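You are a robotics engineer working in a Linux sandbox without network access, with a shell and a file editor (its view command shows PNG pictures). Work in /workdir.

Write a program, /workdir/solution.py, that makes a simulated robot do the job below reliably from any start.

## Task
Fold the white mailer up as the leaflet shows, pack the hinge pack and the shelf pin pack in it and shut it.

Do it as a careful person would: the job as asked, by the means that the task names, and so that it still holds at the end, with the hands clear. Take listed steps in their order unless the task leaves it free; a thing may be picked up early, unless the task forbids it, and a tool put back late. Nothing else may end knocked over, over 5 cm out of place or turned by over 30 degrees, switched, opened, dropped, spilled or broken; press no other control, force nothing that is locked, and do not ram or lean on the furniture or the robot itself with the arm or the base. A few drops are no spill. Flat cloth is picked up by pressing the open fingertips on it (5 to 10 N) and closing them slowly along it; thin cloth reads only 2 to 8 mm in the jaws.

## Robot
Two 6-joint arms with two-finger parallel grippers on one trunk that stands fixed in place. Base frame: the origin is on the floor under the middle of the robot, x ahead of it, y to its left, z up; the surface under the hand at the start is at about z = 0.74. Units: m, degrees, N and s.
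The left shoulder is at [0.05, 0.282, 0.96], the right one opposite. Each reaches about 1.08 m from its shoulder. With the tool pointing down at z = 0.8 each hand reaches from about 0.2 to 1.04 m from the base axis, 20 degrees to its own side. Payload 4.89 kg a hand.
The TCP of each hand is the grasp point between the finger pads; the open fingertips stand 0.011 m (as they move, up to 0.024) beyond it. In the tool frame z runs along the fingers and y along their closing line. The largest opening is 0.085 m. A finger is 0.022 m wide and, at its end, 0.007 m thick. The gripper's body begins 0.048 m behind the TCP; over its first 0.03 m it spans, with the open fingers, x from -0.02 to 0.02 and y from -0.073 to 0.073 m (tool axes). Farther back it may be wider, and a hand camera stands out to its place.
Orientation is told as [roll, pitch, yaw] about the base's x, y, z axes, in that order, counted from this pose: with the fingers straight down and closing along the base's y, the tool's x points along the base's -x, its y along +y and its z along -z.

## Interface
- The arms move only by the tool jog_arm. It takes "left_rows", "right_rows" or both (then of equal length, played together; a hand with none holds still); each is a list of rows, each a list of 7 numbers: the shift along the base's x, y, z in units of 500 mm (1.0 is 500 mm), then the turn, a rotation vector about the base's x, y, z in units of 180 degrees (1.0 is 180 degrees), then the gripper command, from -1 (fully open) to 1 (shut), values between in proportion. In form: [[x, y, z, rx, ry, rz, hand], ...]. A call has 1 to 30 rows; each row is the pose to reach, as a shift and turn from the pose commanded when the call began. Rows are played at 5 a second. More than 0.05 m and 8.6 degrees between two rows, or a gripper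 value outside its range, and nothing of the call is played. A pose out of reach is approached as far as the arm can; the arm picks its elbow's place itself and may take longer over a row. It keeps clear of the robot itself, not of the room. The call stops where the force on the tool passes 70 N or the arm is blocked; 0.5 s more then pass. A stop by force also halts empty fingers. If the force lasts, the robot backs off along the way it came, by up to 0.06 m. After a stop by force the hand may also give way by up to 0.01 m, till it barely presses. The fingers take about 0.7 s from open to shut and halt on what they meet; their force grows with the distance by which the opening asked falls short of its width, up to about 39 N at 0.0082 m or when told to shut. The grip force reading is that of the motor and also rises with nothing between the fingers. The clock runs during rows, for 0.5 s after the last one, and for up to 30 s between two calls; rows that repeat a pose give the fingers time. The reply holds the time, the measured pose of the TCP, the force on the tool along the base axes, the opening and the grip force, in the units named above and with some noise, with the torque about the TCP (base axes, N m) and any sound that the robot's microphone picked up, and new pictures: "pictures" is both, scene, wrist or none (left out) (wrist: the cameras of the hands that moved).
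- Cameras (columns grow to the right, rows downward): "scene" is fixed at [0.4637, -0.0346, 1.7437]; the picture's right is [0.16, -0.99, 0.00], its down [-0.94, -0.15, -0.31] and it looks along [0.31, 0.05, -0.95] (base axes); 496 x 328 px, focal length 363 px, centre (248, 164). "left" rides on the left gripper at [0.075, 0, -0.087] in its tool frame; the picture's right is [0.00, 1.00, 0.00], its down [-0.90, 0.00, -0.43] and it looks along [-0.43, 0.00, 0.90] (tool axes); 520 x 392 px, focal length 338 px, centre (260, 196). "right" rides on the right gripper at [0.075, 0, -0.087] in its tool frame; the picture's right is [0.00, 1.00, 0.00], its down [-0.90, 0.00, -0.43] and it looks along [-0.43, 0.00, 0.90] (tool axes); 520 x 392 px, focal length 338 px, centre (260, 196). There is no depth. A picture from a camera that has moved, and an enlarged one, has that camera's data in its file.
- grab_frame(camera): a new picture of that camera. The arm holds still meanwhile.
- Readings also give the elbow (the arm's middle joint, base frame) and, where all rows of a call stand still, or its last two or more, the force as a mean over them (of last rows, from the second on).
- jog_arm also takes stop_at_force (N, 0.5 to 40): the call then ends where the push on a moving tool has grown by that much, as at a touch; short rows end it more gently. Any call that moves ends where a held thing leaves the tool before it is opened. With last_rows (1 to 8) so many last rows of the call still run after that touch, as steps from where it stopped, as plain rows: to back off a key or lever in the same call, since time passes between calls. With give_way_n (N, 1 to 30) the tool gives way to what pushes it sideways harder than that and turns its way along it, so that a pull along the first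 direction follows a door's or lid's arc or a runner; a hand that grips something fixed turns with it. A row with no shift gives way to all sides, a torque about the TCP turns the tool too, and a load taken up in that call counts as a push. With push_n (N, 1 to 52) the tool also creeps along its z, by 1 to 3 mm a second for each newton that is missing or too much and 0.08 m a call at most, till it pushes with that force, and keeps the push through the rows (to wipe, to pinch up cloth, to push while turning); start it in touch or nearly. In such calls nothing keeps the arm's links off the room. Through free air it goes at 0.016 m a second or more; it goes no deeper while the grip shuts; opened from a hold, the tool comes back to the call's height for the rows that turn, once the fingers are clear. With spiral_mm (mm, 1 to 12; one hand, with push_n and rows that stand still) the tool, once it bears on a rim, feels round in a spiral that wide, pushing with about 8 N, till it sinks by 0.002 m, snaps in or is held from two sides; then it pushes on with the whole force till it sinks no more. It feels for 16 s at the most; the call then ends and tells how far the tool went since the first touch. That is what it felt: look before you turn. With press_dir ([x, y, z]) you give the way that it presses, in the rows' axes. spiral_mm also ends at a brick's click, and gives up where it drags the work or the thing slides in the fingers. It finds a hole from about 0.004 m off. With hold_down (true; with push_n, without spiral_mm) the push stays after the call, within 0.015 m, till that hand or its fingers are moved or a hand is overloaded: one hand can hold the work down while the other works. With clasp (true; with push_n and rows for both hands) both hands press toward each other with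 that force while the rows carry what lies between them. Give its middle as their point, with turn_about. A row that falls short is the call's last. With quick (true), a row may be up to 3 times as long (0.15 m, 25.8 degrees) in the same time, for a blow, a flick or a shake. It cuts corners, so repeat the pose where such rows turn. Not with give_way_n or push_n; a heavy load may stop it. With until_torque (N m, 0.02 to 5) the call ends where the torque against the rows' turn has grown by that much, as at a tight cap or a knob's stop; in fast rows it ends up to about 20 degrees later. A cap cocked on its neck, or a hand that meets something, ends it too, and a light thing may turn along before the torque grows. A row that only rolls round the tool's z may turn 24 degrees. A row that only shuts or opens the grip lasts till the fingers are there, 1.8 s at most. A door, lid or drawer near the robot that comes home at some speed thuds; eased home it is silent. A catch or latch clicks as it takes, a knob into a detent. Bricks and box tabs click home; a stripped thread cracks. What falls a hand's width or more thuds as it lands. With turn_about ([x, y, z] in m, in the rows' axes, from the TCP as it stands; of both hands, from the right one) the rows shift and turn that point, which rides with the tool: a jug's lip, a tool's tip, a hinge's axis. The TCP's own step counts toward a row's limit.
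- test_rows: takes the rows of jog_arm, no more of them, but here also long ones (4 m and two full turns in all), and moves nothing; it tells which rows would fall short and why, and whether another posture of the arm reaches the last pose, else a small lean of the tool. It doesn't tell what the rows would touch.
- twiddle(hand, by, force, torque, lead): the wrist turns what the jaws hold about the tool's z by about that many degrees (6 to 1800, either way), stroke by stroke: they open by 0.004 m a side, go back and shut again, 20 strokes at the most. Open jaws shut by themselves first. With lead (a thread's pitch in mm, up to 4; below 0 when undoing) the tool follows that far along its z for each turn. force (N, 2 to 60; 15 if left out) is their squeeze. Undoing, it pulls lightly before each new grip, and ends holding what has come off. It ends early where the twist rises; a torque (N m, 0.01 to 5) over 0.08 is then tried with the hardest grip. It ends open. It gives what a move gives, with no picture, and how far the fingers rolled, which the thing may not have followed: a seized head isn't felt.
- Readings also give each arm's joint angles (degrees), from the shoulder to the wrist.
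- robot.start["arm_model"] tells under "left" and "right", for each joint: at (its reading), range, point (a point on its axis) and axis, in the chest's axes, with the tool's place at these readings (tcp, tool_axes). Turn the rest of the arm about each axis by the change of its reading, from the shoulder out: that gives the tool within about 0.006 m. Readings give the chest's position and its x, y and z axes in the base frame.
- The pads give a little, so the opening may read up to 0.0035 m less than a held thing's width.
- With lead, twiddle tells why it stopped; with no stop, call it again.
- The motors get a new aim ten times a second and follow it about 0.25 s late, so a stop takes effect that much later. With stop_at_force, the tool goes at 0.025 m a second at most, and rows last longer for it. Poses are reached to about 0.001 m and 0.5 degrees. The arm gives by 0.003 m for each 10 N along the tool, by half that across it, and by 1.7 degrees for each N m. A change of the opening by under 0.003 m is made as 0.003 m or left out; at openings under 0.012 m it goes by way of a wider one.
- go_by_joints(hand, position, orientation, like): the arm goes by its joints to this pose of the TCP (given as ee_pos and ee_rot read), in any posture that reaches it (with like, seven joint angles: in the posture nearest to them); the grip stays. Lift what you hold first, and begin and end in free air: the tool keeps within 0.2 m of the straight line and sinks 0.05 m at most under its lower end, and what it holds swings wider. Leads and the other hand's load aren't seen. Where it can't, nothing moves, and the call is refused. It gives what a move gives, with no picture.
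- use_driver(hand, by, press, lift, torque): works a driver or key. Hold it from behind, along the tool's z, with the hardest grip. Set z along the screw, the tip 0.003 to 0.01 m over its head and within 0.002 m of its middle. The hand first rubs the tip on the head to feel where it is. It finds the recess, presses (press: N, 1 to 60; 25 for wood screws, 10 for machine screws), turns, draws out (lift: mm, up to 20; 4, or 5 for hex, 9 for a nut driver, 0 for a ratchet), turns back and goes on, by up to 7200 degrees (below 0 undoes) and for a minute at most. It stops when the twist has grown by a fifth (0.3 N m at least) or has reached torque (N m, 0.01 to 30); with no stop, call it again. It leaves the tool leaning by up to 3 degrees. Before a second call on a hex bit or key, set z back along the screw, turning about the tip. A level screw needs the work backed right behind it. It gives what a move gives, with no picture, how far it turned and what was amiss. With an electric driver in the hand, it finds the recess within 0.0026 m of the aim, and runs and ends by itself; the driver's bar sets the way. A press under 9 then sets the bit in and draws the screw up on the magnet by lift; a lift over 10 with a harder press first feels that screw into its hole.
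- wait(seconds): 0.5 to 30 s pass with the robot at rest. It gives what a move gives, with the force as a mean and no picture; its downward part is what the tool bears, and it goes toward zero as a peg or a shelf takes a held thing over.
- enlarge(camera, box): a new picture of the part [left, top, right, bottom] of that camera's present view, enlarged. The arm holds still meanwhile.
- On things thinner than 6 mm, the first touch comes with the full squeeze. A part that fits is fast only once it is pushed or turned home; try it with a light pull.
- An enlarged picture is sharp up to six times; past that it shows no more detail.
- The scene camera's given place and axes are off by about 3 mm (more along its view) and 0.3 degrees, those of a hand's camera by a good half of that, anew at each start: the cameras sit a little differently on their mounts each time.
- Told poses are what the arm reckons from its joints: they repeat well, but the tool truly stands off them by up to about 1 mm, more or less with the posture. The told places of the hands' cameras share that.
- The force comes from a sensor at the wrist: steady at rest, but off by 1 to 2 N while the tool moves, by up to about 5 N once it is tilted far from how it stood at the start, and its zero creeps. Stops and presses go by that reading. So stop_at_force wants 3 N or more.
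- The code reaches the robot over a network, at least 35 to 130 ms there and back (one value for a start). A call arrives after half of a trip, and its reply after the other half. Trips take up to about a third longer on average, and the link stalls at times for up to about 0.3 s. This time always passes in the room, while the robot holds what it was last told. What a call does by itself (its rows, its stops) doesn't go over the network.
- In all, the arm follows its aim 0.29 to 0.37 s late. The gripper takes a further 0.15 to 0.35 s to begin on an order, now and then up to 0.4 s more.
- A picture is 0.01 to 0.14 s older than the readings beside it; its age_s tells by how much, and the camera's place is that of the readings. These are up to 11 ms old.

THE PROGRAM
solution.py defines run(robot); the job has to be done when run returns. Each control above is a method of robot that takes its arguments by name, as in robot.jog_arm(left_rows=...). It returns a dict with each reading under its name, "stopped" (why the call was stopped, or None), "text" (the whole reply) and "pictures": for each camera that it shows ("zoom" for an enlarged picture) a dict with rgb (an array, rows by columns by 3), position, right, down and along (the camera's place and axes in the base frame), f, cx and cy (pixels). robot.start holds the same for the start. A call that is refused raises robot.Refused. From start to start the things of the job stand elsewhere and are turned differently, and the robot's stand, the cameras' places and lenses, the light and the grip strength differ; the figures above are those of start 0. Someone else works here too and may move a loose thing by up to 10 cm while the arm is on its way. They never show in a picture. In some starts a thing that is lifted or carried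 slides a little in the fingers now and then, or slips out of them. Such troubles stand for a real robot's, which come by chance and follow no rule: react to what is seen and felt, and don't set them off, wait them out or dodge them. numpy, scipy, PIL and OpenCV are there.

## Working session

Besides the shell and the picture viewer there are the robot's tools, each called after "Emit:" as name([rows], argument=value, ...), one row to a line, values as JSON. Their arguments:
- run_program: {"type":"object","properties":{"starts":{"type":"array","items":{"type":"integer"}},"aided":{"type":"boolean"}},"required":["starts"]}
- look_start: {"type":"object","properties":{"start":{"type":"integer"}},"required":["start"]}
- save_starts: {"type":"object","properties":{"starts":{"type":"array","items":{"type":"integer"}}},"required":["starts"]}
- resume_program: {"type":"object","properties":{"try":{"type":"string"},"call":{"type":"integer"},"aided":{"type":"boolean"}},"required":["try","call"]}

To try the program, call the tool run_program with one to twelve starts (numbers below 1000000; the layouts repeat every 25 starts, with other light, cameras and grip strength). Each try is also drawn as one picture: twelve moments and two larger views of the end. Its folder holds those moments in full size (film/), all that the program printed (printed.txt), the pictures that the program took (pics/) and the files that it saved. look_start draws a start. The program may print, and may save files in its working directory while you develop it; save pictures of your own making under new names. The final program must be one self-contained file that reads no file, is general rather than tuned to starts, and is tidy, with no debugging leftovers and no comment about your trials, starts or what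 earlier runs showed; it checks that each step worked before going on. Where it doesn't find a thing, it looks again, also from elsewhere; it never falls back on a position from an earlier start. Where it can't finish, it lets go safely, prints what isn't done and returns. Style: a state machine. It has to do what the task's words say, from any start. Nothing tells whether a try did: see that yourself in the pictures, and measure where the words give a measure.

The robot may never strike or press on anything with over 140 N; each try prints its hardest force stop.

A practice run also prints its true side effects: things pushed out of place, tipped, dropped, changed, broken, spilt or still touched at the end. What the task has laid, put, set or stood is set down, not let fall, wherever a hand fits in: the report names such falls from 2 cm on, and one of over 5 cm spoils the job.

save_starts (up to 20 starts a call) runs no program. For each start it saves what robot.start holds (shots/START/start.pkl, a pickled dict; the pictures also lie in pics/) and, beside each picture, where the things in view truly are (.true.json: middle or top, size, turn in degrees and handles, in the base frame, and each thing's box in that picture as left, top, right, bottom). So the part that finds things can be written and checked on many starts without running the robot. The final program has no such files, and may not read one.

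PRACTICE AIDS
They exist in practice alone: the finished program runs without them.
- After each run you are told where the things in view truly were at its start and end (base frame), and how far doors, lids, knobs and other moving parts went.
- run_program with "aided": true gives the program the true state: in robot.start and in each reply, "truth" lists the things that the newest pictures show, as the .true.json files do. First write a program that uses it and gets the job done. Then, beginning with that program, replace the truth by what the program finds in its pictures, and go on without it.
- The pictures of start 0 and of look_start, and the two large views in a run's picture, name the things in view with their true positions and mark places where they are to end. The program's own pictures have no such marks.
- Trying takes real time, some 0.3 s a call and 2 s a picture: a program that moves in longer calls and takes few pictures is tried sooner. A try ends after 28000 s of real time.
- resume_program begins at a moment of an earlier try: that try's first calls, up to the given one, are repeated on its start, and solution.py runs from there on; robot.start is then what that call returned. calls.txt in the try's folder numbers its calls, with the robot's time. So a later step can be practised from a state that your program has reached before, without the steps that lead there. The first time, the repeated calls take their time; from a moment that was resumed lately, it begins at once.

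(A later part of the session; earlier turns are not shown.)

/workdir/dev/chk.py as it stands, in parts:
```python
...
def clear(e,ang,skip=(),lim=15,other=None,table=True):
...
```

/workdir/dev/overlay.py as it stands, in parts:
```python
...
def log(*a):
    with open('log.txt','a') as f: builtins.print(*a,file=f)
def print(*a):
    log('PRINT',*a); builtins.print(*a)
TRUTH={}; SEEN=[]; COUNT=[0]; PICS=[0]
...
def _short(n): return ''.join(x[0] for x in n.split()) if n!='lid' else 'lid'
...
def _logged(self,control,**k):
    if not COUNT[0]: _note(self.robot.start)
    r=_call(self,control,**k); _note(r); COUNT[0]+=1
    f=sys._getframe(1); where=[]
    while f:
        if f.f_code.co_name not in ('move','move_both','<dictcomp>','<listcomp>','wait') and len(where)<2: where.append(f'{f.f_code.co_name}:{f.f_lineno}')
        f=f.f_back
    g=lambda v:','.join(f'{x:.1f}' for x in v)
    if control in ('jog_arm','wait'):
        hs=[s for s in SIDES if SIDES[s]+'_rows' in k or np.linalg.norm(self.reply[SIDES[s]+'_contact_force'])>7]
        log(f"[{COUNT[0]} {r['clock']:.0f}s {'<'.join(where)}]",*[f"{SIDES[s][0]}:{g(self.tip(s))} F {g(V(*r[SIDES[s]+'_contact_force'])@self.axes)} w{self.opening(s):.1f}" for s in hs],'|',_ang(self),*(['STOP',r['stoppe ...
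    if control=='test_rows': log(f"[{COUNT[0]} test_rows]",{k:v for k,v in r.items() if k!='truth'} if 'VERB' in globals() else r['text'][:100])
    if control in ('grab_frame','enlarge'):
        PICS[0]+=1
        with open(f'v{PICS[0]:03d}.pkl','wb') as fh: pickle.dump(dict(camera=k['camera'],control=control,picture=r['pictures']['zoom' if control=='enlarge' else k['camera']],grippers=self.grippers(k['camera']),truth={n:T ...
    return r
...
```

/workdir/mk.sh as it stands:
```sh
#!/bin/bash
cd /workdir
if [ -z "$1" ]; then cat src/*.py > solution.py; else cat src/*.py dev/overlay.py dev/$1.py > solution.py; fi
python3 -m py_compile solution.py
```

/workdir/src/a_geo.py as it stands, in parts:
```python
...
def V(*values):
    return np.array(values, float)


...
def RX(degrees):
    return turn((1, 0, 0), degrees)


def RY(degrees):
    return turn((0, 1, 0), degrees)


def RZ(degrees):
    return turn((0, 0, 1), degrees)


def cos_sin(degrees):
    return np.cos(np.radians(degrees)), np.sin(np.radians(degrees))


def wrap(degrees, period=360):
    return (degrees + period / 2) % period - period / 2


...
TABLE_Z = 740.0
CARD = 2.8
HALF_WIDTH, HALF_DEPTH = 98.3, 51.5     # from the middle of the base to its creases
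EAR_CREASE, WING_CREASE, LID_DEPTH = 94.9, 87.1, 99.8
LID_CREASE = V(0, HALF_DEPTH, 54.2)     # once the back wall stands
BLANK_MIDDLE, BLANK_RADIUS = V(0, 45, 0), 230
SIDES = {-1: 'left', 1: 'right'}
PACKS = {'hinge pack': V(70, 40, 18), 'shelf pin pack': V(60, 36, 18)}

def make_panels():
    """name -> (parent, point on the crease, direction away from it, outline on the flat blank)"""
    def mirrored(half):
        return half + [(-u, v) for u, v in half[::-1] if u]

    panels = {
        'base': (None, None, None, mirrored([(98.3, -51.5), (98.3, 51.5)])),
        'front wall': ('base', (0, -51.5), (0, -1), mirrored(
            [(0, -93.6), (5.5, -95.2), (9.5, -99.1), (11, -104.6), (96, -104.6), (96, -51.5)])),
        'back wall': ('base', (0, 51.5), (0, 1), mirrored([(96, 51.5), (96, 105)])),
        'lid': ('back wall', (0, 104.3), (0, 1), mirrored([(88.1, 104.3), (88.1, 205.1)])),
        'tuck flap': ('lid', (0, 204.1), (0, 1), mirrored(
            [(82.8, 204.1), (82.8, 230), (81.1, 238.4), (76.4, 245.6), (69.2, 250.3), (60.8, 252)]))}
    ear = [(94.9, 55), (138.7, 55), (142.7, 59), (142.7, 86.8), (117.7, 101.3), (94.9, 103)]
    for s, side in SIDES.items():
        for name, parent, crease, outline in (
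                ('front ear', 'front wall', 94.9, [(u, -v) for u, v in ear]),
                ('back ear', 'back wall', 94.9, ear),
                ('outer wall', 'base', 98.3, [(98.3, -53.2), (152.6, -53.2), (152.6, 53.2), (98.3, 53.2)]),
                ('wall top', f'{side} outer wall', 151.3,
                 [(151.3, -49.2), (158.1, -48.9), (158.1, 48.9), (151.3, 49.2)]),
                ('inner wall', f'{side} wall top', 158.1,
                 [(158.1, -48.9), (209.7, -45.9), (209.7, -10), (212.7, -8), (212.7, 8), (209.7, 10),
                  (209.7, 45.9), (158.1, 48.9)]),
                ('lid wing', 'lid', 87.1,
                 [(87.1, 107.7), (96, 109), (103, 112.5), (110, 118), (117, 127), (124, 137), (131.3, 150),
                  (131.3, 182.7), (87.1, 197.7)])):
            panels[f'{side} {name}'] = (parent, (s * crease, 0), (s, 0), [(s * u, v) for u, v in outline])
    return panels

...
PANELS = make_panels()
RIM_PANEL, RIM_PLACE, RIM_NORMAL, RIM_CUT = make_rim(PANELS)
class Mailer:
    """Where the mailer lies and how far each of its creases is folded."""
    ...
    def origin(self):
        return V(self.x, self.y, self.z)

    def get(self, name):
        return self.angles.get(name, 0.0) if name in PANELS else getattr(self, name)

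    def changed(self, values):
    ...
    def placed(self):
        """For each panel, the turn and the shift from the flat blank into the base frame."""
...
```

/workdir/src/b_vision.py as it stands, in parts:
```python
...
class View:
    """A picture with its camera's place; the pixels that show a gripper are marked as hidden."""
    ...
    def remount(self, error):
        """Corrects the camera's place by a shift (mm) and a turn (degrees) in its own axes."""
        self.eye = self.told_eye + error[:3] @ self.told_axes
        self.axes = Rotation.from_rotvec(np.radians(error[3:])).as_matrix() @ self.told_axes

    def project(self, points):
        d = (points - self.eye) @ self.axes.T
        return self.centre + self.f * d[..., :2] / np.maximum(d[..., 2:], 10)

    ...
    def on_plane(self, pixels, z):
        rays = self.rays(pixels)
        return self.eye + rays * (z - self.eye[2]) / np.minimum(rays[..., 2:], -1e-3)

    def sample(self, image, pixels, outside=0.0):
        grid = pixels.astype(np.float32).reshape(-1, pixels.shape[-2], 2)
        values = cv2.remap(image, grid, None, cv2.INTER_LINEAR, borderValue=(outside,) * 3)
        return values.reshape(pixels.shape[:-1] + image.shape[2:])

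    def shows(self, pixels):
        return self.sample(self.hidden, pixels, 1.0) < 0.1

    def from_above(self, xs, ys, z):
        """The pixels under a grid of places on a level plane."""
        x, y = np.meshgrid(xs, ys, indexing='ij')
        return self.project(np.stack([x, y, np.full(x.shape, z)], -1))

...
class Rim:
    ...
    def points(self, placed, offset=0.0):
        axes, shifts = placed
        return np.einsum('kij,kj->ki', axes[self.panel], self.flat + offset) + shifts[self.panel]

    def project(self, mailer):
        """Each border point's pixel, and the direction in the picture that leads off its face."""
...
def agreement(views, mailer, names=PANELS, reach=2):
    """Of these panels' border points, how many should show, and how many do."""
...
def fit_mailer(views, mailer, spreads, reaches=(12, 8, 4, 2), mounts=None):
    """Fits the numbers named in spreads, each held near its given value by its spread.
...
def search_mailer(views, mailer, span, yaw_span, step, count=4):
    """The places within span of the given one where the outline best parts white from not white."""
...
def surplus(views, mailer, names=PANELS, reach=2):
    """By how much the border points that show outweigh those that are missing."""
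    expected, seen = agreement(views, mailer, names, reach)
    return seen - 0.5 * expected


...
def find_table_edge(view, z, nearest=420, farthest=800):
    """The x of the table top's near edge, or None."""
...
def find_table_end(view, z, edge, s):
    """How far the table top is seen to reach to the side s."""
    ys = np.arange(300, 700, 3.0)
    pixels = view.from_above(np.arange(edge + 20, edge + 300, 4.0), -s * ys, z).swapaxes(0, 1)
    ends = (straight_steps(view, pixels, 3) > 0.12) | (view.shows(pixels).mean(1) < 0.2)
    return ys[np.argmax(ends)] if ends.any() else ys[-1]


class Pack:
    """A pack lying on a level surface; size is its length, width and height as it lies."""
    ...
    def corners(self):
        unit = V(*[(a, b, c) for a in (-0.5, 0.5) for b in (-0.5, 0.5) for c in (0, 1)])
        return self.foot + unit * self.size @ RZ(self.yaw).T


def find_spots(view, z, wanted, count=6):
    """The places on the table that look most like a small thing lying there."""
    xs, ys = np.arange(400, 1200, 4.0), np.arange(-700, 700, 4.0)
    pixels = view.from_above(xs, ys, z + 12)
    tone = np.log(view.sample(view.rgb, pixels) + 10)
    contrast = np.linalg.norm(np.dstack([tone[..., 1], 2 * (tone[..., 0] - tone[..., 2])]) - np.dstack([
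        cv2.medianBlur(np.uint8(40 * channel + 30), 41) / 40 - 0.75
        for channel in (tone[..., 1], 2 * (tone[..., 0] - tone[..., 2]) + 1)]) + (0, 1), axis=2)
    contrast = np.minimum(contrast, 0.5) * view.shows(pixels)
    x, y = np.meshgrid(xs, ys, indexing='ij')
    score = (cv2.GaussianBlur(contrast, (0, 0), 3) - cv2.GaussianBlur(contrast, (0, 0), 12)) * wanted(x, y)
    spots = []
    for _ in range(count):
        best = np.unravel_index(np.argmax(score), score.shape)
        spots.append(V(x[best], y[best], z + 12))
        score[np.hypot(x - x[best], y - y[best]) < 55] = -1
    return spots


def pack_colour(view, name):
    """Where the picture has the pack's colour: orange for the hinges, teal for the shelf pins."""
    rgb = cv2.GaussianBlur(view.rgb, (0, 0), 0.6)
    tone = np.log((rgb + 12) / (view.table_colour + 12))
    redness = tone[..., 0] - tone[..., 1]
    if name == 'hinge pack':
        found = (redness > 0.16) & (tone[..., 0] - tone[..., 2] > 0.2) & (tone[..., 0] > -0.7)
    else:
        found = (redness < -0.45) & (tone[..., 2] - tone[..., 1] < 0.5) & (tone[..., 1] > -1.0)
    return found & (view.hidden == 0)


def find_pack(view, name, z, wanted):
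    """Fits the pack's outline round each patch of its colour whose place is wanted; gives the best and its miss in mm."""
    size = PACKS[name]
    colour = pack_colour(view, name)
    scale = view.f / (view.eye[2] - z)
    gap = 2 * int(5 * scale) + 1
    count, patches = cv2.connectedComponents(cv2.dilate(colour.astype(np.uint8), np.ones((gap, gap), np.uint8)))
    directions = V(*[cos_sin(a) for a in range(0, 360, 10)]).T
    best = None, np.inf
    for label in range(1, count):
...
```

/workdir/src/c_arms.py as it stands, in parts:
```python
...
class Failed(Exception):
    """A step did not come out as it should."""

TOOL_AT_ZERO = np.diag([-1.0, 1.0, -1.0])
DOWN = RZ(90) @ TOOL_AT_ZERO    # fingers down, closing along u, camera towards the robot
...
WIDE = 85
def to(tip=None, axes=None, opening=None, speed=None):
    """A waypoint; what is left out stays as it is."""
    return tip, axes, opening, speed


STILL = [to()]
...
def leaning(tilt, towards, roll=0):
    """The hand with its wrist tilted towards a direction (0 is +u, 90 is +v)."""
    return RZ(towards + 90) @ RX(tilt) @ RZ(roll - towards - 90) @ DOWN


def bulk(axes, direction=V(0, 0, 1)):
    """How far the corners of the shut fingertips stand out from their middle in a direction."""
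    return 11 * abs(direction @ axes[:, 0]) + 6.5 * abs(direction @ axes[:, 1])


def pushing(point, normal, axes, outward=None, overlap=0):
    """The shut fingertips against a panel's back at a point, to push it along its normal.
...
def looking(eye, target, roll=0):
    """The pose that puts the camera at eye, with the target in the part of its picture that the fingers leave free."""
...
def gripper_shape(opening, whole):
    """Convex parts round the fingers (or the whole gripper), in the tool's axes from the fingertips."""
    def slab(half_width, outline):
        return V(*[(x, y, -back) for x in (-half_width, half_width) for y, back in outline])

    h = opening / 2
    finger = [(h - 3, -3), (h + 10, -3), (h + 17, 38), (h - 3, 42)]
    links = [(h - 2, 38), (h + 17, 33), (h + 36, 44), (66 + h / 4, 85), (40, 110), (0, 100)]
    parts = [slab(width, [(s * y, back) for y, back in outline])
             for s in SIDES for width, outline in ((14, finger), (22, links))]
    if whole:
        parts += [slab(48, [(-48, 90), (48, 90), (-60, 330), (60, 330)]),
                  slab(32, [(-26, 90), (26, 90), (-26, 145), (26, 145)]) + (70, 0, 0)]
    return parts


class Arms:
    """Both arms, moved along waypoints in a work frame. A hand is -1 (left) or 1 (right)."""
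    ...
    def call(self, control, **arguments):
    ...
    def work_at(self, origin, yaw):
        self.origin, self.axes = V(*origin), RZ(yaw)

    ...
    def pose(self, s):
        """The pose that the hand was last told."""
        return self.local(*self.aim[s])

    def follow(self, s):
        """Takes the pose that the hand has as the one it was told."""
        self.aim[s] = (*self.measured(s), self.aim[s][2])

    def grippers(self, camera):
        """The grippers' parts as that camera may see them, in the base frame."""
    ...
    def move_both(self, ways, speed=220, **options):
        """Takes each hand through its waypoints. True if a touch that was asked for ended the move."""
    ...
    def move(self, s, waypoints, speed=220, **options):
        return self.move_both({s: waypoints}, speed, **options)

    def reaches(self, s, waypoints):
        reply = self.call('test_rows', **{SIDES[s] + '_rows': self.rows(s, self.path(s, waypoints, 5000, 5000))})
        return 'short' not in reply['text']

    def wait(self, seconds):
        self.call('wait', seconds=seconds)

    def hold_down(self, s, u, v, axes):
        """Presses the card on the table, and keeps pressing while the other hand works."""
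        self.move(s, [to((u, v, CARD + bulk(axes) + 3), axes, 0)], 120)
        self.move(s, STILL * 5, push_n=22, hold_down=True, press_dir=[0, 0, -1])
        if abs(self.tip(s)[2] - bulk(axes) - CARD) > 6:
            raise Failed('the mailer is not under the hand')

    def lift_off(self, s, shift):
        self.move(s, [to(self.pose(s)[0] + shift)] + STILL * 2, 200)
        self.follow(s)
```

View /workdir/pics/m.png

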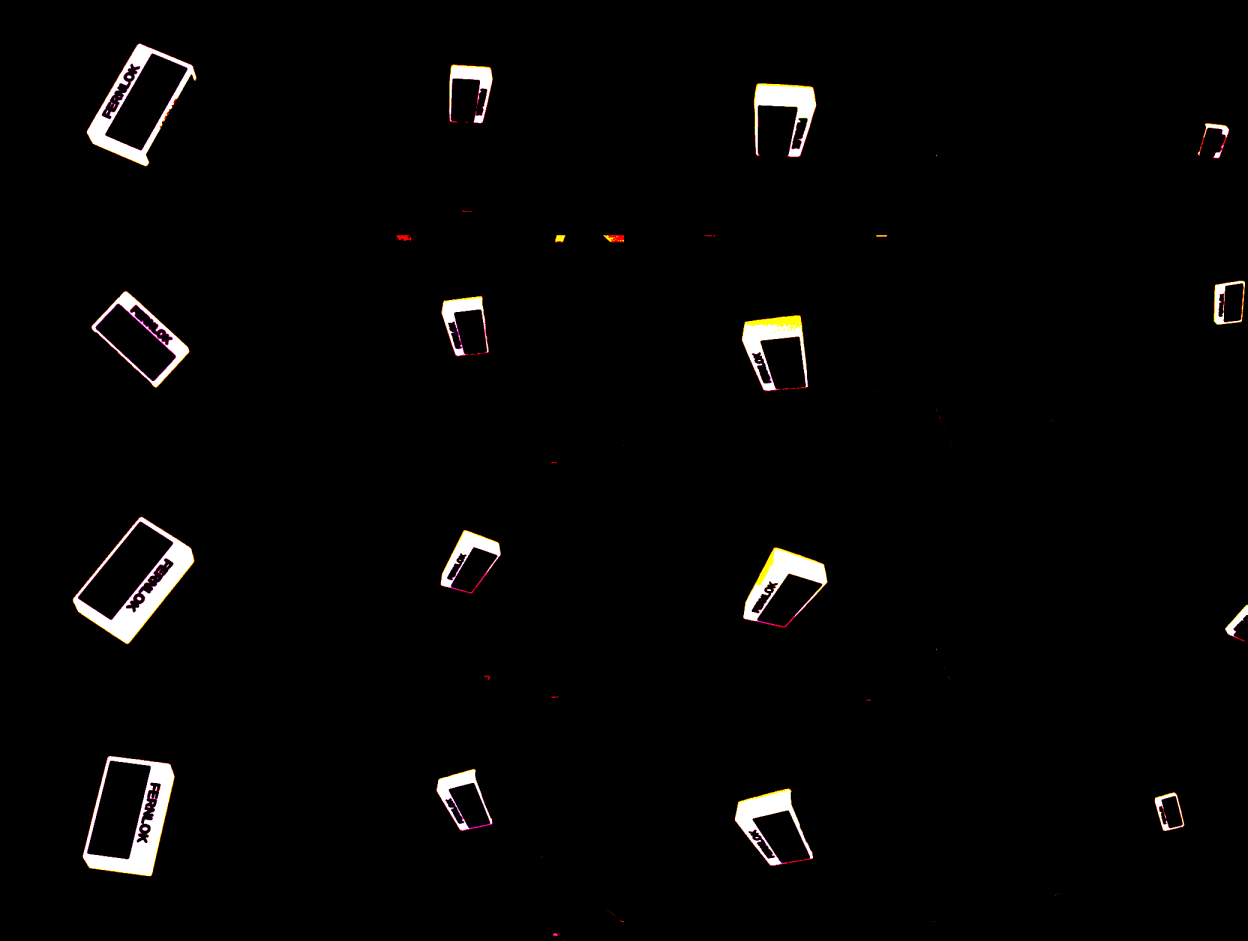

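```bash
cd /workdir; python3 - <<'E'
s=open('src/b_vision.py').read()
a=s.index('def find_spots('); 
s=s[:a]+'''def find_spots(view, z, wanted, count=6):
    """The wanted places on the table that look most like a small thing lying there."""
    xs, ys = np.arange(400, 1200, 4.0), np.arange(-700, 700, 4.0)
    pixels = view.from_above(xs, ys, z + 12)
    tone = np.log((view.sample(view.rgb, pixels) + 10) / (view.table_colour + 10))
    tone = np.uint8(np.clip(128 + 60 * np.dstack([tone[..., 1], 2 * (tone[..., 0] - tone[..., 2])]), 0, 255))
    around = np.dstack([cv2.medianBlur(np.ascontiguousarray(tone[..., k]), 41) for k in (0, 1)])
    contrast = np.minimum(np.linalg.norm(tone.astype(float) - around, axis=2), 30) * view.shows(pixels)
    x, y = np.meshgrid(xs, ys, indexing='ij')
    score = (cv2.GaussianBlur(contrast, (0, 0), 3) - cv2.GaussianBlur(contrast, (0, 0), 12)) * wanted(x, y)
    spots = []
    for _ in range(count):
        best = np.unravel_index(np.argmax(score), score.shape)
        spots.append(V(x[best], y[best], z + 12))
        score[np.hypot(x - x[best], y - y[best]) < 55] = -np.inf
    return spots


def pack_colour(view, name):
    """How much of the pack's colour each pixel has (1 is just enough): orange for hinges, teal for shelf pins."""
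    red, green, blue = np.log((cv2.GaussianBlur(view.rgb, (0, 0), 0.6) + 12) / (view.table_colour + 12)).transpose(2, 0, 1)
    if name == 'hinge pack':
        amount = (2 * red - green - blue) / 0.27 * (red > -1.2)
    else:
        amount = (green - red) / 0.36 * (blue - green < 0.5) * (green > -1.3)
    return amount * (view.hidden == 0)


def pack_patches(view, name, scale):
    """The pixels of each patch of the pack's colour, with the white label that it frames; scale is pixels to the mm."""
    amount = pack_colour(view, name)
    gap = 2 * int(3 * scale) + 3
    count, patches = cv2.connectedComponents(cv2.dilate(np.uint8(amount > 1), np.ones((gap, gap), np.uint8)))
    _, labels, sizes, _ = cv2.connectedComponentsWithStats(np.uint8((view.white > 0.7) & (view.hidden == 0)))
    small = np.flatnonzero(sizes[:, cv2.CC_STAT_AREA] < 3000 * scale ** 2)
    for number in np.flatnonzero(np.bincount(patches[amount > 1.5], minlength=count) > 60 * scale ** 2):
        patch = patches == number
        framed = np.isin(labels, np.intersect1d(labels[patch], small))
        yield np.argwhere(patch & (amount > 1) | framed)[:, ::-1].astype(float)


def find_pack(view, name, z, wanted):
    """The pack, if its outline fits round a patch of its colour at a wanted place; else None."""
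    size = PACKS[name]
    scale = view.f / np.linalg.norm(view.on_plane(view.centre * (1, 0.7), z) - view.eye)
    directions = V(*[cos_sin(angle) for angle in range(0, 360, 10)]).T
    best, least_miss = None, 4.0
    for pixels in pack_patches(view, name, scale):
        x, y, _ = view.on_plane((pixels.min(0) + pixels.max(0)) / 2, z + size[2] / 2)
        if not wanted(x, y):
            continue
        extent = np.sort(pixels @ directions, 0)[-2] + 0.5
        for lying, doubt in ((size, 0), (size[[0, 2, 1]], 1)):
            def misses(place):
                return ((view.project(Pack(name, lying, *place, z).corners()) @ directions).max(0) - extent) / scale

            for yaw in (0, 60, 120):
                fit = least_squares(misses, (x, y, yaw), loss='soft_l1', max_nfev=25)
                miss = np.mean(abs(fit.fun)) + doubt
                if miss < least_miss:
                    best, least_miss = Pack(name, lying, *fit.x, z), miss
    return best


def recognise(views, mailer, doubtful):
    """The mailer as the views show it, from a guess whose doubtful creases may be at any angle; or None."""
    place = {'x': 15, 'y': 15, 'yaw': 5}
    walls = {name: 8 for name in ('front wall', 'back wall', 'lid') if name in mailer.angles}
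    folds = {name: 4 for name in mailer.angles}

    def refine(guess):
        guess = fit_mailer(views, guess, {**place, **walls}, (12, 6))
        for name in doubtful:
            trials = [guess.changed({name: angle}) for angle in (guess.get(name), *range(0, 125, 5))]
            guess = trials[np.argmax([surplus(views, trial, reach=3) for trial in trials])]
        return fit_mailer(views, guess, {**place, **folds}, (4, 2))

    def fits(guess):
        expected, seen = agreement(views, guess)
        return expected > 50 and seen > 0.7 * expected

    found = refine(mailer)
    if not fits(found):
        found = max(map(refine, search_mailer(views, mailer, 120, 40, 10)), key=lambda guess: surplus(views, guess))
    return found if fits(found) else None


'''
s=s.replace("""    votes = np.clip""","""    votes = np.clip""")
open('src/b_vision.py','w').write(s)
s=open('src/c_arms.py').read()
s=s.replace("""    finger = [(h - 3, -3), (h + 10, -3), (h + 17, 38), (h - 3, 42)]
    links = [(h - 2, 38), (h + 17, 33), (h + 36, 44), (66 + h / 4, 85), (40, 110), (0, 100)]""","""    finger = [(h - 2, -2), (h + 9, -2), (h + 16, 38), (h - 2, 42)]
    links = [(h, 40), (h + 16, 37), (h + 34, 48), (66 + h / 4, 85), (40, 110), (0, 100)]""").replace("((14, finger), (22, links))","((13.5, finger), (18, links))")
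s=s.replace("return 'short' not in reply['text']","return 'fall short' not in reply['text']")
open('src/c_arms.py','w').write(s)
E
cat > src/d_folds.py <<'E'
# ---------------------------------------------------------------- the folds, in the mailer's frame
# Card springs back by two fifths of a fold, so each crease is bent well past its right angle and held there.

def behind_lid(angle, slant):
    """The right hand behind the lid, while that is still in line with the back wall."""
    axes = leaning(np.interp(angle, [25, 60, 120], [58, 45, 30]), np.interp(angle, [25, 70], [slant, 0]), -90)
    c, s = cos_sin(angle)
    radius, u = np.interp(angle, [115, 145], [175, 140]), np.interp(angle, [115, 145], [64, 45])
    return pushing(V(u, HALF_DEPTH + radius * c, CARD / 2 + radius * s), V(0, -s, c), axes, V(1, 0, 0), 19)


def fold_back_wall(arms, angle):
    """Pressing on the overhanging front rocks the lid up, so that a finger can get under it."""
    slant = np.interp(arms.origin[0], [700, 770], [0, -10])
    holding, rocking = leaning(65, -97, -7), leaning(35, -125)
    if angle < 12:
        axes = behind_lid(14, slant)[1]
        low, on_card = bulk(axes) + 3, CARD + bulk(rocking)
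        arms.move_both({-1: [to((-25, -92, 60), rocking, 0), to((-25, -92, on_card + 3))],
                        1: [to((110, 228, 100), axes, 0), to((110, 228, low))]})
        arms.move(-1, [to((-25, -92, on_card - 8))] + STILL, 20)
        arms.move(1, [to((64, 228, low))], 200)
        arms.move(-1, [to((-25, -92, on_card + 6), speed=60), to((-15, -70, 40)), to((0, -24, 40), holding)])
    else:
        tip, axes, *_ = behind_lid(angle - 10, slant)
        arms.move_both({-1: [to((0, -24, 40), holding, 0)],
                        1: [to((200, tip[1], 220), axes, 0), to((170, *tip[1:])), to(tip)]})
    arms.hold_down(-1, 0, -24, holding)
    arms.move(1, [behind_lid(a, slant) for a in (20, 30, 45, 60, 75, 90, 105, 120, 130, 140, 146) if a > angle], 150)
    arms.wait(6)
    back = [behind_lid(a, slant) for a in (130, 115, 100, 85, 72)]
    arms.move(1, back + [to(back[-1][0] + (70, 0, 20))], 200)
    arms.lift_off(-1, (0, 0, 15))


def behind_front_wall(angle):
    axes = leaning(np.interp(angle, [30, 60, 110], [48, 38, 24]), np.interp(angle, [30, 60, 110], [-135, -145, -180]))
    c, s = cos_sin(angle)
    up_the_wall = V(0, -c, s)
    point = V(-26, -HALF_DEPTH, CARD / 2) + up_the_wall * np.interp(angle, [60, 120], [38, 42])
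    return pushing(point, V(0, s, c), axes, up_the_wall, 10)


def fold_front_wall(arms, angle):
    """The front wall overhangs the table, so the left hand lifts it from below."""
    holding = RY(28) @ DOWN
    start = max(0, angle - 12)
    tip, axes, *_ = behind_front_wall(start)
    tip = tip - (0, 0, 4)
    arms.move_both({-1: [to((-45, -138, 70), axes, 0)], 1: [to((70, 5, 150), holding, 0), to((40, 15, 60))]})
    arms.hold_down(1, 30, 20, holding)
    arms.move(-1, [to((tip[0] - 8, -138, tip[2])), to(tip, speed=100)], 150)
    arms.move(-1, [behind_front_wall(a) for a in (0, 15, 30, 45, 60, 75, 90, 105, 120, 130, 136, 142) if a >= start], 70)
    arms.wait(6)
    back = [behind_front_wall(a) for a in (130, 115, 100, 85, 70)]
    arms.move(-1, back + [to(back[-1][0] + (0, -5, 35))], 100)
    arms.lift_off(1, (10, 0, 20))


def take_front_wall(arms, s, angle, height=26, shift=0):
    """Hand s holds the front wall upright, and slides the mailer back by shift. The other hand gets ready."""
    top, there = (-HALF_DEPTH - radius * cos_sin(angle)[0] for radius in (45, height))
    arms.move_both({s: [to((60 * s, top, 110), leaning(20, 90 - 90 * s, 90 * s), 32), to((45 * s, top, 70))],
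                    -s: [to((-170 * s, -20, 150), RY(-45 * s) @ DOWN, 0)]})
    arms.move(s, [to((30 * s, there, height)), to(opening=0)] + STILL * 2 + [to((30 * s, -HALF_DEPTH, height))], 100)
    arms.move(s, [to((30 * s, shift - HALF_DEPTH, height)), to((30 * s, shift - HALF_DEPTH, height - 1.5))] + STILL, 100)
    if not 1.5 < arms.opening(s) < 5.5:
        raise Failed('the front wall is not between the fingers')
    arms.origin = arms.origin + arms.axes @ V(0, shift, 0)


def leave_front_wall(arms, s):
    tip = arms.pose(s)[0]
    arms.move(s, [to(tip + (0, 0, 1.5)), to(opening=30), to(), to(tip + (20 * s, 0, 55)),
                  to(tip + (80 * s, 0, 85), opening=0)], 200)


def behind_ear(s, end, angle, wall_lean):
    """end is -1 for the front ear, 1 for the back one; its wall leans outward by wall_lean."""
    wall = RX(-end * wall_lean)
    c, sn = cos_sin(angle)
    point = V(s * EAR_CREASE, end * HALF_DEPTH, CARD / 2) + wall @ V(34 * s * c, -34 * end * sn, 16)
    return pushing(point, wall @ V(-s * sn, -end * c, 0), RY(45 * s) @ DOWN)


def fold_ear(arms, s, end, wall_lean):
    tip, axes, *_ = behind_ear(s, end, -12, wall_lean)
    arms.move(s, [to((185 * s, 0, 90), axes, 0), to((185 * s, 10 * end, 30)), to((185 * s, *tip[1:])), to(tip)], 200)
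    arms.move(s, [behind_ear(s, end, angle, wall_lean) for angle in range(0, 166, 15)], 100)
    arms.wait(2)
    back = [behind_ear(s, end, angle, wall_lean) for angle in (145, 125, 105, 85)]
    arms.move(s, back + [to(back[-1][0] + (40 * s, 0, 5)), to((185 * s, 0, 60))], 120)


def square_walls(arms, s):
    """Hand s grips both ears of its side and draws them down, which sets the front and back wall upright."""
    u = EAR_CREASE * s
    arms.move(s, [to((140 * s, -20, 90), RX(30) @ DOWN, 26), to((u, -18, 75)), to((u, 11, 27), speed=80), to(),
                  to(opening=0)] + STILL * 3, 200)
    if not 1.5 < arms.opening(s) < 10:
        raise Failed('the ears are not between the fingers')
    arms.move(s, [to((u, 9, 14)), to((u, 5, 2)), to((u, 4.5, -4))] + STILL * 3, 15)
    arms.move(s, [to((u, 4.5, arms.tip(s)[2] - 1))] + STILL)


ASTRIDE = RX(48) @ DOWN     # astride a side wall; pushed down, the palm bears on the wall's top


def behind_outer_wall(s, angle):
    c, sn = cos_sin(angle)
    outward = V(s * c, 0, sn)
    return pushing(V(s * HALF_WIDTH, -5, CARD / 2) + 92 * outward, V(-s * sn, 0, c),
                   RY(s * np.interp(angle, [20, 100], [48, 25])) @ DOWN, outward, 19)


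def behind_inner_wall(s, angle):
    c, sn = cos_sin(angle)
    point = V(s * (HALF_WIDTH - 4 * angle / 90 - 39 * sn), angle / 4 - 5, 54.4 + 39 * c)
    axes = RY(s * np.interp(angle, [10, 70], [25, 0])) @ RX(np.interp(angle, [10, 80], [0, 48])) @ DOWN
    return pushing(point, V(-s * c, 0, -sn), axes)


def jaws(s, inner, outer, z, speed=None):
    """Astride side s, with the pads at these distances from the mailer's middle."""
    return to((s * (inner + outer) / 2, np.interp(z, [30, 60], [26, 15]), z), ASTRIDE, outer - inner, speed)


def raise_side(arms, s):
    """The other hand rocks the mailer so that hand s gets under its side, which it lifts and bends over the ears."""
    arms.follow(-s)
    tip, axes, _ = arms.pose(-s)
    pivot, rock = V(-100 * s, 0, 0), RY(-11 * s)
    arms.move_both({-s: [to(pivot + rock @ (tip + (0, 0, 2) - pivot), rock @ axes)],
                    s: [to((200 * s, -5, 110), RY(48 * s) @ DOWN, 0), to((240 * s, -5, 60)), to((240 * s, -5, 14))]}, 200)
    arms.move(s, [to((188 * s, -5, 14))], 200)
    arms.move_both({-s: [to(tip, axes)], s: [behind_outer_wall(s, 25)]}, 60)
    arms.move(s, [behind_outer_wall(s, angle) for angle in (40, 55, 70, 85, 100)], 100)
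    arms.move(s, [behind_inner_wall(s, angle) for angle in (20, 35, 50, 65, 80)], 60)
    inner, _, z = arms.pose(s)[0] * (s, 1, 1)
    arms.move(s, [jaws(s, inner, inner + 52, z)] + STILL, 14)
    arms.move(s, [jaws(s, inner, inner + 52, 47, 40)])


def lock_side(arms, s):
    """Squeezes the inner wall against the outer one and pushes it down until its tab clicks into the slot."""
    u = EAR_CREASE * s
    for _ in range(3):
        clicks = arms.clicks
        arms.move(s, [jaws(s, 60, 103, 33), jaws(s, 64, 102, 22)], 25)
        arms.move(s, [jaws(s, 84, 101, 24, 15), to((u, 26, 26), opening=0, speed=10)] + STILL * 3)
        if arms.opening(s) < 11:
            arms.move(s, [to((u, 26, 3))] + STILL * 2, 20)
            arms.move(s, [to(opening=20)] + STILL * 2)
            arms.move(s, [to((u, 26, 3))] + STILL * 2, 15)
        arms.move(s, [to((u, 26, 25), opening=26)], 40)
        if arms.clicks > clicks:
            return
    raise Failed(f'the {SIDES[s]} tab did not click home')


def take_side_wall(arms, s):
    arms.move(s, [to((EAR_CREASE * s, 15, 25)), to(opening=0)] + STILL * 3, 100)
    if not 6 < arms.opening(s) < 12:
        raise Failed(f'the {SIDES[s]} wall is not between the fingers')


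def leave_side_wall(arms, s):
    arms.follow(s)
    tip = arms.pose(s)[0]
    arms.move(s, [to(opening=26), to(), to(tip + (0, -30, 60)), to(tip + (60 * s, -30, 95), opening=0)], 200)


def behind_wing(s, angle, lid):
    """The lid gives way to the push, and the finger follows it."""
    c, sn = cos_sin(angle)
    leaned = RX(lid + 10 * c * np.clip(angle / 20, 0, 1))
    point = LID_CREASE + leaned @ V(s * (WING_CREASE + 33 * c), -33 * sn, 52)
    return pushing(point, leaned @ V(-s * sn, -c, 0), RY(50 * s) @ RX(np.interp(angle, [90, 165], [0, 12])) @ DOWN)


def fold_wing(arms, s, lid):
    tip, axes, *_ = behind_wing(s, -15, lid)
    arms.move(s, [to((175 * s, 0, 115), axes, 0), to((175 * s, *tip[1:])), to(tip)], 200)
    arms.move(s, [behind_wing(s, angle, lid) for angle in range(0, 166, 15)], 100)
    arms.wait(5)
    back = [behind_wing(s, angle, lid) for angle in (145, 125, 105, 85)]
    arms.move(s, back + [to(back[-1][0] + (50 * s, 0, 5))], 100)


def on_tuck_flap(lid, flap):
    turned = RX(lid + flap)
    return to(LID_CREASE + RX(lid) @ V(-40, 0, LID_DEPTH) + turned @ V(0, 0, 24), turned @ RY(-22) @ RZ(-90) @ DOWN)


def fold_tuck_flap(arms, lid, flap):
    """The left hand grips the flap and turns it; the lid is leaned back meanwhile to leave the hand room."""
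    tip, axes, *_ = on_tuck_flap(lid, flap)
    arms.move(-1, [to((-150, 0, 230), axes, 40), to(tip - 55 * axes[:, 2]), to(tip, speed=100), to(opening=0)]
              + STILL * 3, 200)
    if not 1.5 < arms.opening(-1) < 5.5:
        raise Failed('the tuck flap is not between the fingers')
    way = (0, 15), (0, 30), (-3, 45), (-8, 60), (-15, 75), (-22, 90), (-30, 105), (-38, 118)
    arms.move(-1, [on_tuck_flap(*angles) for angles in way if angles[1] > flap], 100)
    arms.wait(4)
    way = (-25, 100), (-10, 85), (5, 72), (12, 66), (5, 66)
    arms.move(-1, [on_tuck_flap(*angles) for angles in way] + [to(opening=30), to()], 100)
    tip, axes, _ = arms.pose(-1)
    arms.move(-1, [to(tip - 45 * axes[:, 2])], 200)


def over_tuck_crease(lid, flap, down_the_flap=30, tilt=0):
    """The open fingers astride the tuck flap's crease: one tip on the flap, the other on the lid."""
    closing, flap_back, lid_back = (RX(angle)[:, 1] for angle in (tilt, lid + flap, lid))
    front = LID_CREASE + RX(lid) @ V(0, 0, LID_DEPTH) + RX(lid + flap) @ V(0, CARD / 2, down_the_flap)
    front[2] += max(0, 6.5 * flap_back @ closing) / max(flap_back[2], 0.3)
    opening = min(46, ((LID_CREASE - front) @ lid_back + CARD / 2) / (closing @ lid_back))
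    return to(front + closing * opening / 2, RX(tilt) @ RZ(-90) @ DOWN, opening)


def on_lid(lid, from_crease=20, opening=40):
    """The rear one of the open fingers on the lid."""
    return to(LID_CREASE + RX(lid) @ V(0, CARD / 2, LID_DEPTH - from_crease) - (0, opening / 2, 0),
              RZ(-90) @ DOWN, opening)


def shut_lid(arms, lid):
    """The left hand brings the lid down and steers the flap inside the front wall; the right one backs the box."""
    backing = RZ(28) @ RY(55) @ RZ(179) @ DOWN
    round_the_side = [to((190, -20, 150), RY(20) @ DOWN, 0), to((190, 60, 110), RY(30) @ RZ(-90) @ DOWN),
                      to((170, 110, 90), backing), to((30, 100, 30))]
    arms.move(1, round_the_side + [to((30, HALF_DEPTH + bulk(backing, V(0, 1, 0)), 30), speed=60)])
    way = [step for step in ((-10, 55), (0, 65), (10, 72), (20, 75), (30, 75), (40, 75)) if step[0] > lid - 22]
    way = [over_tuck_crease(*step) for step in way + [(50, 76)]]
    arms.move(-1, [to((-30, -20, 235), way[0][1], 46), to(way[0][0] + (0, 0, 25))], 200)
    arms.move(-1, way + STILL, 60)
    arms.move(-1, [over_tuck_crease(*step) for step in ((50, 92, 29, 8), (50, 113, 28, 16), (58, 115, 27, 22))] + STILL, 25)
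    arms.move(-1, [over_tuck_crease(*step) for step in ((64, 114, 25, 25), (71, 107, 23, 25))] + STILL, 25)
    arms.move(-1, [on_lid(73, 25)] + [on_lid(angle) for angle in (80, 86, 90, 93)] + STILL * 5, 25)
    arms.move(-1, [to(arms.pose(-1)[0] + (0, 0, 25), speed=25), to((-60, -60, 200))])
    arms.move(1, round_the_side[::-1])


E
cat > src/e_job.py <<'E'
# ---------------------------------------------------------------- the job

OVERHANGING, SETTLED = 68, 100      # from the table's edge to the middle of the base, at first and later
PACK_PLACES = {'hinge pack': V(-28, 4, CARD), 'shelf pin pack': V(29, 4, CARD)}
SIDE_FOLDS = {'outer wall': 90, 'wall top': 93, 'inner wall': 86}


class Job:
    """Each state looks at what is still to do, does a part of it, and names the next state."""

    def __init__(self, robot):
        self.arms = Arms(robot)
        self.z, self.edge, self.ends = TABLE_Z, None, {}
        self.table_colours, self.mounts = {}, {}
        self.mailer, self.packs, self.packed = None, {}, set()
        self.views, self.doubtful = [], []
        self.tries = {}

    # ------------------------------------------------------------ looking

    def view(self, camera, box=None):
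        if box is None:
            picture = self.arms.call('grab_frame', camera=camera)['pictures'][camera]
        else:
            picture = self.arms.call('enlarge', camera=camera, box=box)['pictures']['zoom']
        view = View(camera, picture, self.arms.grippers(camera), self.table_colours.get(camera))
        view.remount(self.mounts.get(camera, np.zeros(6)))
        self.table_colours.setdefault(camera, view.table_colour)
        return view

    def raise_hands(self, goals):
        """Lifts the hands over everything on the table and takes them to their goals."""
        ways = {}
        for s, goal in goals.items():
            u, v, z = self.arms.pose(s)[0]
            ways[s] = ([to((u, v, z + 50)), to((u, v, max(z + 50, 250)), goal[1])] if z < 240 else []) + [goal]
        self.arms.move_both(ways)

    def look(self, eye, target, roll=0):
        """Both hands' views; eye and target are those of the right hand, and the left one mirrors them."""
        self.raise_hands({s: looking(V(*eye) * (s, 1, 1), V(*target) * (s, 1, 1), roll * s) for s in SIDES})
        return [self.view(side) for side in SIDES.values()]

    def at_table(self, x=0):
        self.arms.work_at((x, 0, self.z), -90)

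    def at_mailer(self):
        self.arms.work_at(self.mailer.origin(), self.mailer.yaw)

    def overview(self):
        """The fixed camera's view, with the arms out of its way."""
        self.at_table()
        self.raise_hands({s: to((480 * s, 380, 300), DOWN, 0) for s in SIDES})
        return self.view('scene')

    def on_table(self, x, y):
        return (x > self.edge) & (x < self.edge + 560) & (y < self.ends[-1]) & (y > -self.ends[1])

    def inspect(self):
        """Measures the mailer anew, unless nothing has been touched since the last look."""
        if not self.views:
            standing = self.mailer.get('back wall') > 0
            for eye, target in ((((130, -120, 380), (10, 20, 40)) if standing else ((120, -30, 430), (20, 60, 0))),
                                ((200, -90, 470), (0, 50, 30))):
                if standing:
                    self.at_mailer()
                else:
                    self.at_table(self.edge + OVERHANGING)
                views = self.look(eye, target)
                found = recognise(views, self.mailer, self.doubtful)
                if found:
                    self.mailer, self.views, self.doubtful = found, views, []
                    break
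            else:
                raise Failed('the mailer is not seen where it should be')
        self.at_mailer()
        return self.mailer

    def begin(self, task, limit=4, folds=None):
        """Counts a try at a task, and notes the angles that it should leave."""
        self.tries[task] = self.tries.get(task, 0) + 1
        if self.tries[task] > limit:
            raise GivenUp(f'{task} did not succeed in {limit} tries')
        self.views = []
        if folds:
            self.mailer, self.doubtful = self.mailer.changed(folds), list(folds)

    def seek_pack(self, name):
        """Looks for a pack all over the table: with the fixed camera, then with those of the hands."""
        scene = self.overview()
        for spot in find_spots(scene, self.z, self.on_table):
            half = V(90, 60) * scene.f / np.linalg.norm(spot - scene.eye)
            middle = np.clip(scene.project(spot), half, 2 * scene.centre - half)
            self.note_packs([self.view('scene', [*map(float, middle - half), *map(float, middle + half)])])
            if len(self.packs) + len(self.packed) == len(PACKS):
                return
        self.at_table(self.edge)
        for u, v in ((400, 90), (400, 270), (140, 270), (140, 90)):
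            if name not in self.packs:
                self.note_packs(self.look((u, v - 110, 370), (u, v, 0)))
        if name not in self.packs:
            raise Failed(f'the {name} is not seen on the table')

    def note_packs(self, views):
        for name in PACKS:
            for view in views:
                if name not in self.packs and name not in self.packed:
                    pack = find_pack(view, name, self.z, self.on_table)
                    if pack:
                        self.packs[name] = pack

    # ------------------------------------------------------------ handling the packs

    def grasp_for(self, s, pack, any_way):
        """A grip within reach: (yaw of its frame, tilt, width). It is across the pack unless any_way allows more."""
        heading = np.degrees(np.arctan2(pack.foot[1] + 330 * s, pack.foot[0]))
        for quarter in (0, 1) if any_way else (0,):
            yaw = heading - 90 + wrap(pack.yaw + 90 * quarter - heading, 180)
            self.arms.work_at(pack.foot, yaw)
            for tilt in (15, 30):
                tip, axes, *_ = self.grip(tilt)
                if self.arms.reaches(s, [to(tip - 130 * axes[:, 2], axes), to(tip + (0, 6, 0)), to(tip + (0, 6, 35))]):
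                    return yaw, tilt, pack.size[1 - quarter]
        return None

    @staticmethod
    def grip(tilt, lift=0, opening=None):
        """The hand round a pack whose foot is at the origin, or so far above it."""
        axes = RX(tilt) @ DOWN
        return to(V(0, 2, bulk(axes) + 4.5 + lift), axes, opening)

    def pick(self, s, name, any_way):
        """Lifts a pack, looking at it twice on the way down; gives the grip's tilt and width."""
        arms, pack = self.arms, self.packs.pop(name)
        grasp = self.grasp_for(s, pack, any_way)
        if not grasp:
            raise Failed(f'the {name} is out of reach')
        yaw, tilt, width = grasp
        tip, axes, *_ = self.grip(tilt)
        arms.move(s, [to(tip + (0, -60, 240), axes, WIDE)])
        for distance in (130, 50):
            arms.move(s, [to(tip - distance * axes[:, 2])])
            seen = find_pack(self.view(SIDES[s]), name, self.z, self.on_table)
            if not seen or np.linalg.norm(seen.foot - pack.foot) > 25 or abs(wrap(seen.yaw - pack.yaw, 180)) > 20:
                if seen:
                    self.packs[name] = seen
                raise Failed(f'the {name} is no longer where it was')
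            yaw, pack = yaw + wrap(seen.yaw - pack.yaw, 180), seen
            arms.work_at(pack.foot, yaw)
        opening = min(WIDE, width + 26)
        arms.move(s, [to(tip + (0, -3, 22), axes, opening)] + STILL)
        if arms.move(s, [to(tip)], stop_at_force=8):
            raise Failed(f'the fingers met something beside the {name}')
        arms.move(s, [to(opening=width - 4), to(), to(opening=0)] + STILL * 3)
        self.carry(s, name, width, [self.grip(tilt, 25)])
        return tilt, width

    def carry(self, s, name, width, waypoints):
        for way in (None, waypoints):
            if way:
                self.arms.move(s, way, 150)
            if abs(self.arms.opening(s) - width + 1) > 6:
                raise Failed(f'the {name} is not between the fingers')

    def set_down(self, s, name, tilt, width):
        """Lowers the pack on to the origin until it bears there, and lets go."""
        arms = self.arms
        self.carry(s, name, width, [self.grip(tilt, 14)])
        arms.move(s, [self.grip(tilt, -4)], stop_at_force=4)
        tip, axes, _ = arms.pose(s)
        arms.move(s, [to(opening=width + 8)] + STILL * 3)
        arms.move(s, [to(tip - 30 * axes[:, 2], speed=80), to(tip - 90 * axes[:, 2])])

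    def move_aside(self, name):
        """Lays a pack beside the place of work, lengthwise along x."""
        s = -1 if self.packs[name].foot[1] > 0 else 1
        place = self.free_place(s)
        tilt, width = self.pick(s, name, any_way=True)
        self.arms.work_at(place, -90 if width < PACKS[name][0] else -90 - 90 * s)
        self.carry(s, name, width, [self.grip(tilt, 25)])
        self.set_down(s, name, tilt, width)
        seen = find_pack(self.view(SIDES[s]), name, self.z, self.on_table)
        if seen:
            self.packs[name] = seen

    def swept_outline(self):
        """Points of the mailer's outline on its way to the place of work."""
        axes, shifts = self.mailer.placed()
        outline = np.einsum('kij,kj->ki', axes[RIM_PANEL, :, :2], RIM_PLACE) + shifts[RIM_PANEL]
        return np.vstack([outline + t * self.way_to_edge() for t in np.linspace(0, 1, 6)])[:, :2]

    def way_to_edge(self):
        middle = self.mailer.origin() + RZ(self.mailer.yaw) @ BLANK_MIDDLE
        return V(self.edge + OVERHANGING + BLANK_MIDDLE[1], 0, self.z) - middle

    def in_the_way(self, place, margin):
        return (abs(place[1]) < 290 + margin and place[0] < self.edge + 420
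                or np.linalg.norm(self.swept_outline() - place[:2], axis=1).min() < margin)

    def free_place(self, s):
        for out in (385, 420, 455, 490):
            for back in (110, 170, 230, 60):
                place = V(self.edge + back, -s * out, self.z)
                if (out < self.ends[s] - 50 and not self.in_the_way(place, 75)
                        and all(np.linalg.norm(pack.foot - place) > 110 or self.in_the_way(pack.foot, 60)
                                and len(self.packs) == 1 for pack in self.packs.values() if pack is not self.moving)):
                    return place
        raise Failed('there is no free place for a pack')

    # ------------------------------------------------------------ the states

    def survey(self):
        self.begin('finding the mailer and the table')
        views = [self.overview()]
        if self.tries['finding the mailer and the table'] > 1:
            views = self.look((150, 520, 500), (50, 700, 0))
        guesses = search_mailer(views, Mailer(760, 0, -90, self.z), 270, 180, 14)
        guesses = [fit_mailer(views, guess, {'x': 20, 'y': 20, 'yaw': 10}, (6, 3, 2)) for guess in guesses]
        self.mailer = max(guesses, key=lambda guess: surplus(views, guess))
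        edge = find_table_edge(views[0], self.z)
        if surplus(views, self.mailer) < 30 or edge is None:
            raise Failed('the mailer or the edge of the table is not seen')
        self.at_table(edge)
        sides = self.look((400, 30, 430), (400, 85, 0))
        edges = [find_table_edge(view, self.z, edge - 70, edge + 80) for view in sides]
        if None in edges or np.ptp(edges) > 10:
            raise Failed('the edge of the table is not seen from both hands')
        self.edge = np.mean(edges)
        self.ends = {s: find_table_end(view, self.z, self.edge, s) for s, view in zip(SIDES, sides)}
        self.note_packs(sides)
        return self.make_room

    def make_room(self):
        for name in PACKS:
            if name not in self.packs:
                self.begin('finding the packs', 8)
                self.seek_pack(name)
        for name, pack in self.packs.items():
            if self.in_the_way(pack.foot, 60):
                self.begin(f'moving the {name} aside', 6)
                self.moving = pack
                self.move_aside(name)
                return self.make_room
        return self.align

    def align(self):
        """Slides the blank under two fingertips until its front wall overhangs the table's edge."""
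        arms, mailer = self.arms, self.inspect()
        way, twist = self.way_to_edge(), wrap(-90 - mailer.yaw)
        if abs(twist) < 2 and abs(way[0]) < 4 and abs(way[1]) < 25:
            return self.back_wall if self.mounts else self.calibrate
        self.begin('sliding the blank to the edge', 20)
        # The fingers slip on the card, so it follows them by about half.
        twist = np.clip(twist / 0.45, -120, 120) if np.linalg.norm(way) < 70 else 0
        way *= min(1 / 0.55, 90 / np.linalg.norm(way))
        middle, apart = (V(0, 0, 0), 125) if mailer.get('back wall') > 20 else (BLANK_MIDDLE, 90)
        arms.work_at(mailer.origin() + RZ(mailer.yaw) @ middle, -90)
        axes = {s: RY(22 * s) @ RX(12) @ DOWN for s in SIDES}
        on_card = CARD + bulk(axes[1])

        def finger(s, part, z):
            return way @ arms.axes * (part - 0.22) + RZ(twist * (part - 0.5)) @ V(apart * s, 0, 0) + (0, 0, z)

        arms.move_both({s: [to(finger(s, 0, 60), axes[s], 0), to(finger(s, 0, on_card + 3))] for s in SIDES})
        arms.move_both({s: STILL * 4 for s in SIDES}, push_n=6, press_dir=[0, 0, -1])
        heights = {s: arms.tip(s)[2] for s in SIDES}
        parts = np.linspace(0, 1, int(abs(twist) / 12) + 3)[1:]
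        arms.move_both({s: [to(finger(s, part, heights[s])) for part in parts] + STILL for s in SIDES}, 100,
                       push_n=6, press_dir=[0, 0, -1])
        arms.move_both({s: [to(arms.pose(s)[0] + (0, 0, 20))] for s in SIDES})
        yaw = mailer.yaw + 0.45 * twist
        x, y, _ = arms.origin + 0.55 * way - RZ(yaw) @ middle
        self.mailer = mailer.changed({'x': x, 'y': y, 'yaw': yaw})
        return self.align

    def calibrate(self):
        """The flat blank, seen from two places by each hand, shows how the cameras really sit."""
        self.inspect()
        views = self.views + self.look((230, 40, 270), (120, 40, 0), 80)
        mounts = dict.fromkeys(SIDES.values())
        mailer = fit_mailer(views, self.mailer, {'x': 20, 'y': 20, 'yaw': 10}, mounts=mounts)
        expected, seen = agreement(views, mailer)
        if seen < 0.85 * expected:
            self.begin('checking the cameras')
            return self.align
        self.mailer, self.mounts = mailer, mounts
        edges = [find_table_edge(view, self.z, self.edge - 25, self.edge + 25) for view in views]
        self.edge = np.median([edge for edge in edges if edge] or [self.edge])
        return self.back_wall

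    def overhangs(self):
        return abs(self.mailer.x - self.edge - OVERHANGING) < 8 and abs(wrap(self.mailer.yaw + 90)) < 5

    def back_wall(self):
        angle = self.inspect().get('back wall')
        if angle > 65:
            return self.front_wall
        if angle < 12 and not self.overhangs():
            return self.align
        self.begin('raising the back wall', folds={'back wall': 80})
        self.mailer.angles.setdefault('lid', 0)
        fold_back_wall(self.arms, angle)
        return self.back_wall

    def front_wall(self):
        angle = self.inspect().get('front wall')
        if angle > 62:
            return self.ears
        if angle < 25 and not self.overhangs():
            return self.align
        self.begin('raising the front wall', folds={'front wall': 80})
        fold_front_wall(self.arms, angle)
        return self.front_wall

    def hold_front_wall(self, s):
        mailer = self.mailer
        shift = np.clip(self.edge + SETTLED - mailer.x, -40, 40)
        take_front_wall(self.arms, s, mailer.get('front wall'), 33 if self.packed else 26, shift)
        self.mailer = mailer.changed(dict(zip('xy', self.arms.origin)))

    def ears(self):
        mailer = self.inspect()
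        for s in (1, -1):
            ears = {f'{SIDES[s]} {name} ear': end for name, end in (('back', 1), ('front', -1))}
            ears = {name: end for name, end in ears.items() if mailer.get(name) < 72}
            if ears:
                self.begin(f'folding the {SIDES[s]} ears in', folds=dict.fromkeys(ears, 90))
                self.hold_front_wall(-s)
                for end in ears.values():
                    fold_ear(self.arms, s, end, 90 - mailer.get('back wall') if end > 0 else 0)
                leave_front_wall(self.arms, -s)
                return self.ears
        return self.side_walls

    def side_walls(self):
        arms, mailer = self.arms, self.inspect()
        loose = [s for s in (1, -1) if sum(mailer.get(f'{SIDES[s]} {name}') for name in SIDE_FOLDS) < 250]
        if not loose:
            return self.pack
        self.begin('folding the side walls',
                   folds={f'{SIDES[s]} {name}': angle for s in loose for name, angle in SIDE_FOLDS.items()})
        s = loose[0]
        if len(loose) == 2:
            self.hold_front_wall(s)
            square_walls(arms, -s)
            leave_front_wall(arms, s)
        else:
            arms.move(-s, [to((-EAR_CREASE * s, -40, 100), ASTRIDE, 26)])
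            take_side_wall(arms, -s)
        self.mailer = self.mailer.changed({'front wall': 90, 'back wall': 90})
        for s in loose:
            raise_side(arms, s)
            lock_side(arms, s)
            if s != loose[-1]:
                take_side_wall(arms, s)
            leave_side_wall(arms, -s)
        leave_side_wall(arms, s)
        return self.side_walls

    def in_box(self, x, y):
        u, v, _ = (V(x, y, self.z) - self.mailer.origin()) @ RZ(self.mailer.yaw)
        return abs(u) < 75 and abs(v) < 38

    def pack(self):
        arms, mailer = self.arms, self.inspect()
        for name, place in PACK_PLACES.items():
            if name in self.packed:
                continue
            if name not in self.packs and any(find_pack(view, name, self.z + CARD, self.in_box) for view in self.views):
                self.packed.add(name)
                continue
            self.begin(f'packing the {name}', 6)
            if name not in self.packs:
                self.seek_pack(name)
                return self.pack
            s = -1 if self.packs[name].foot[1] > mailer.y else 1
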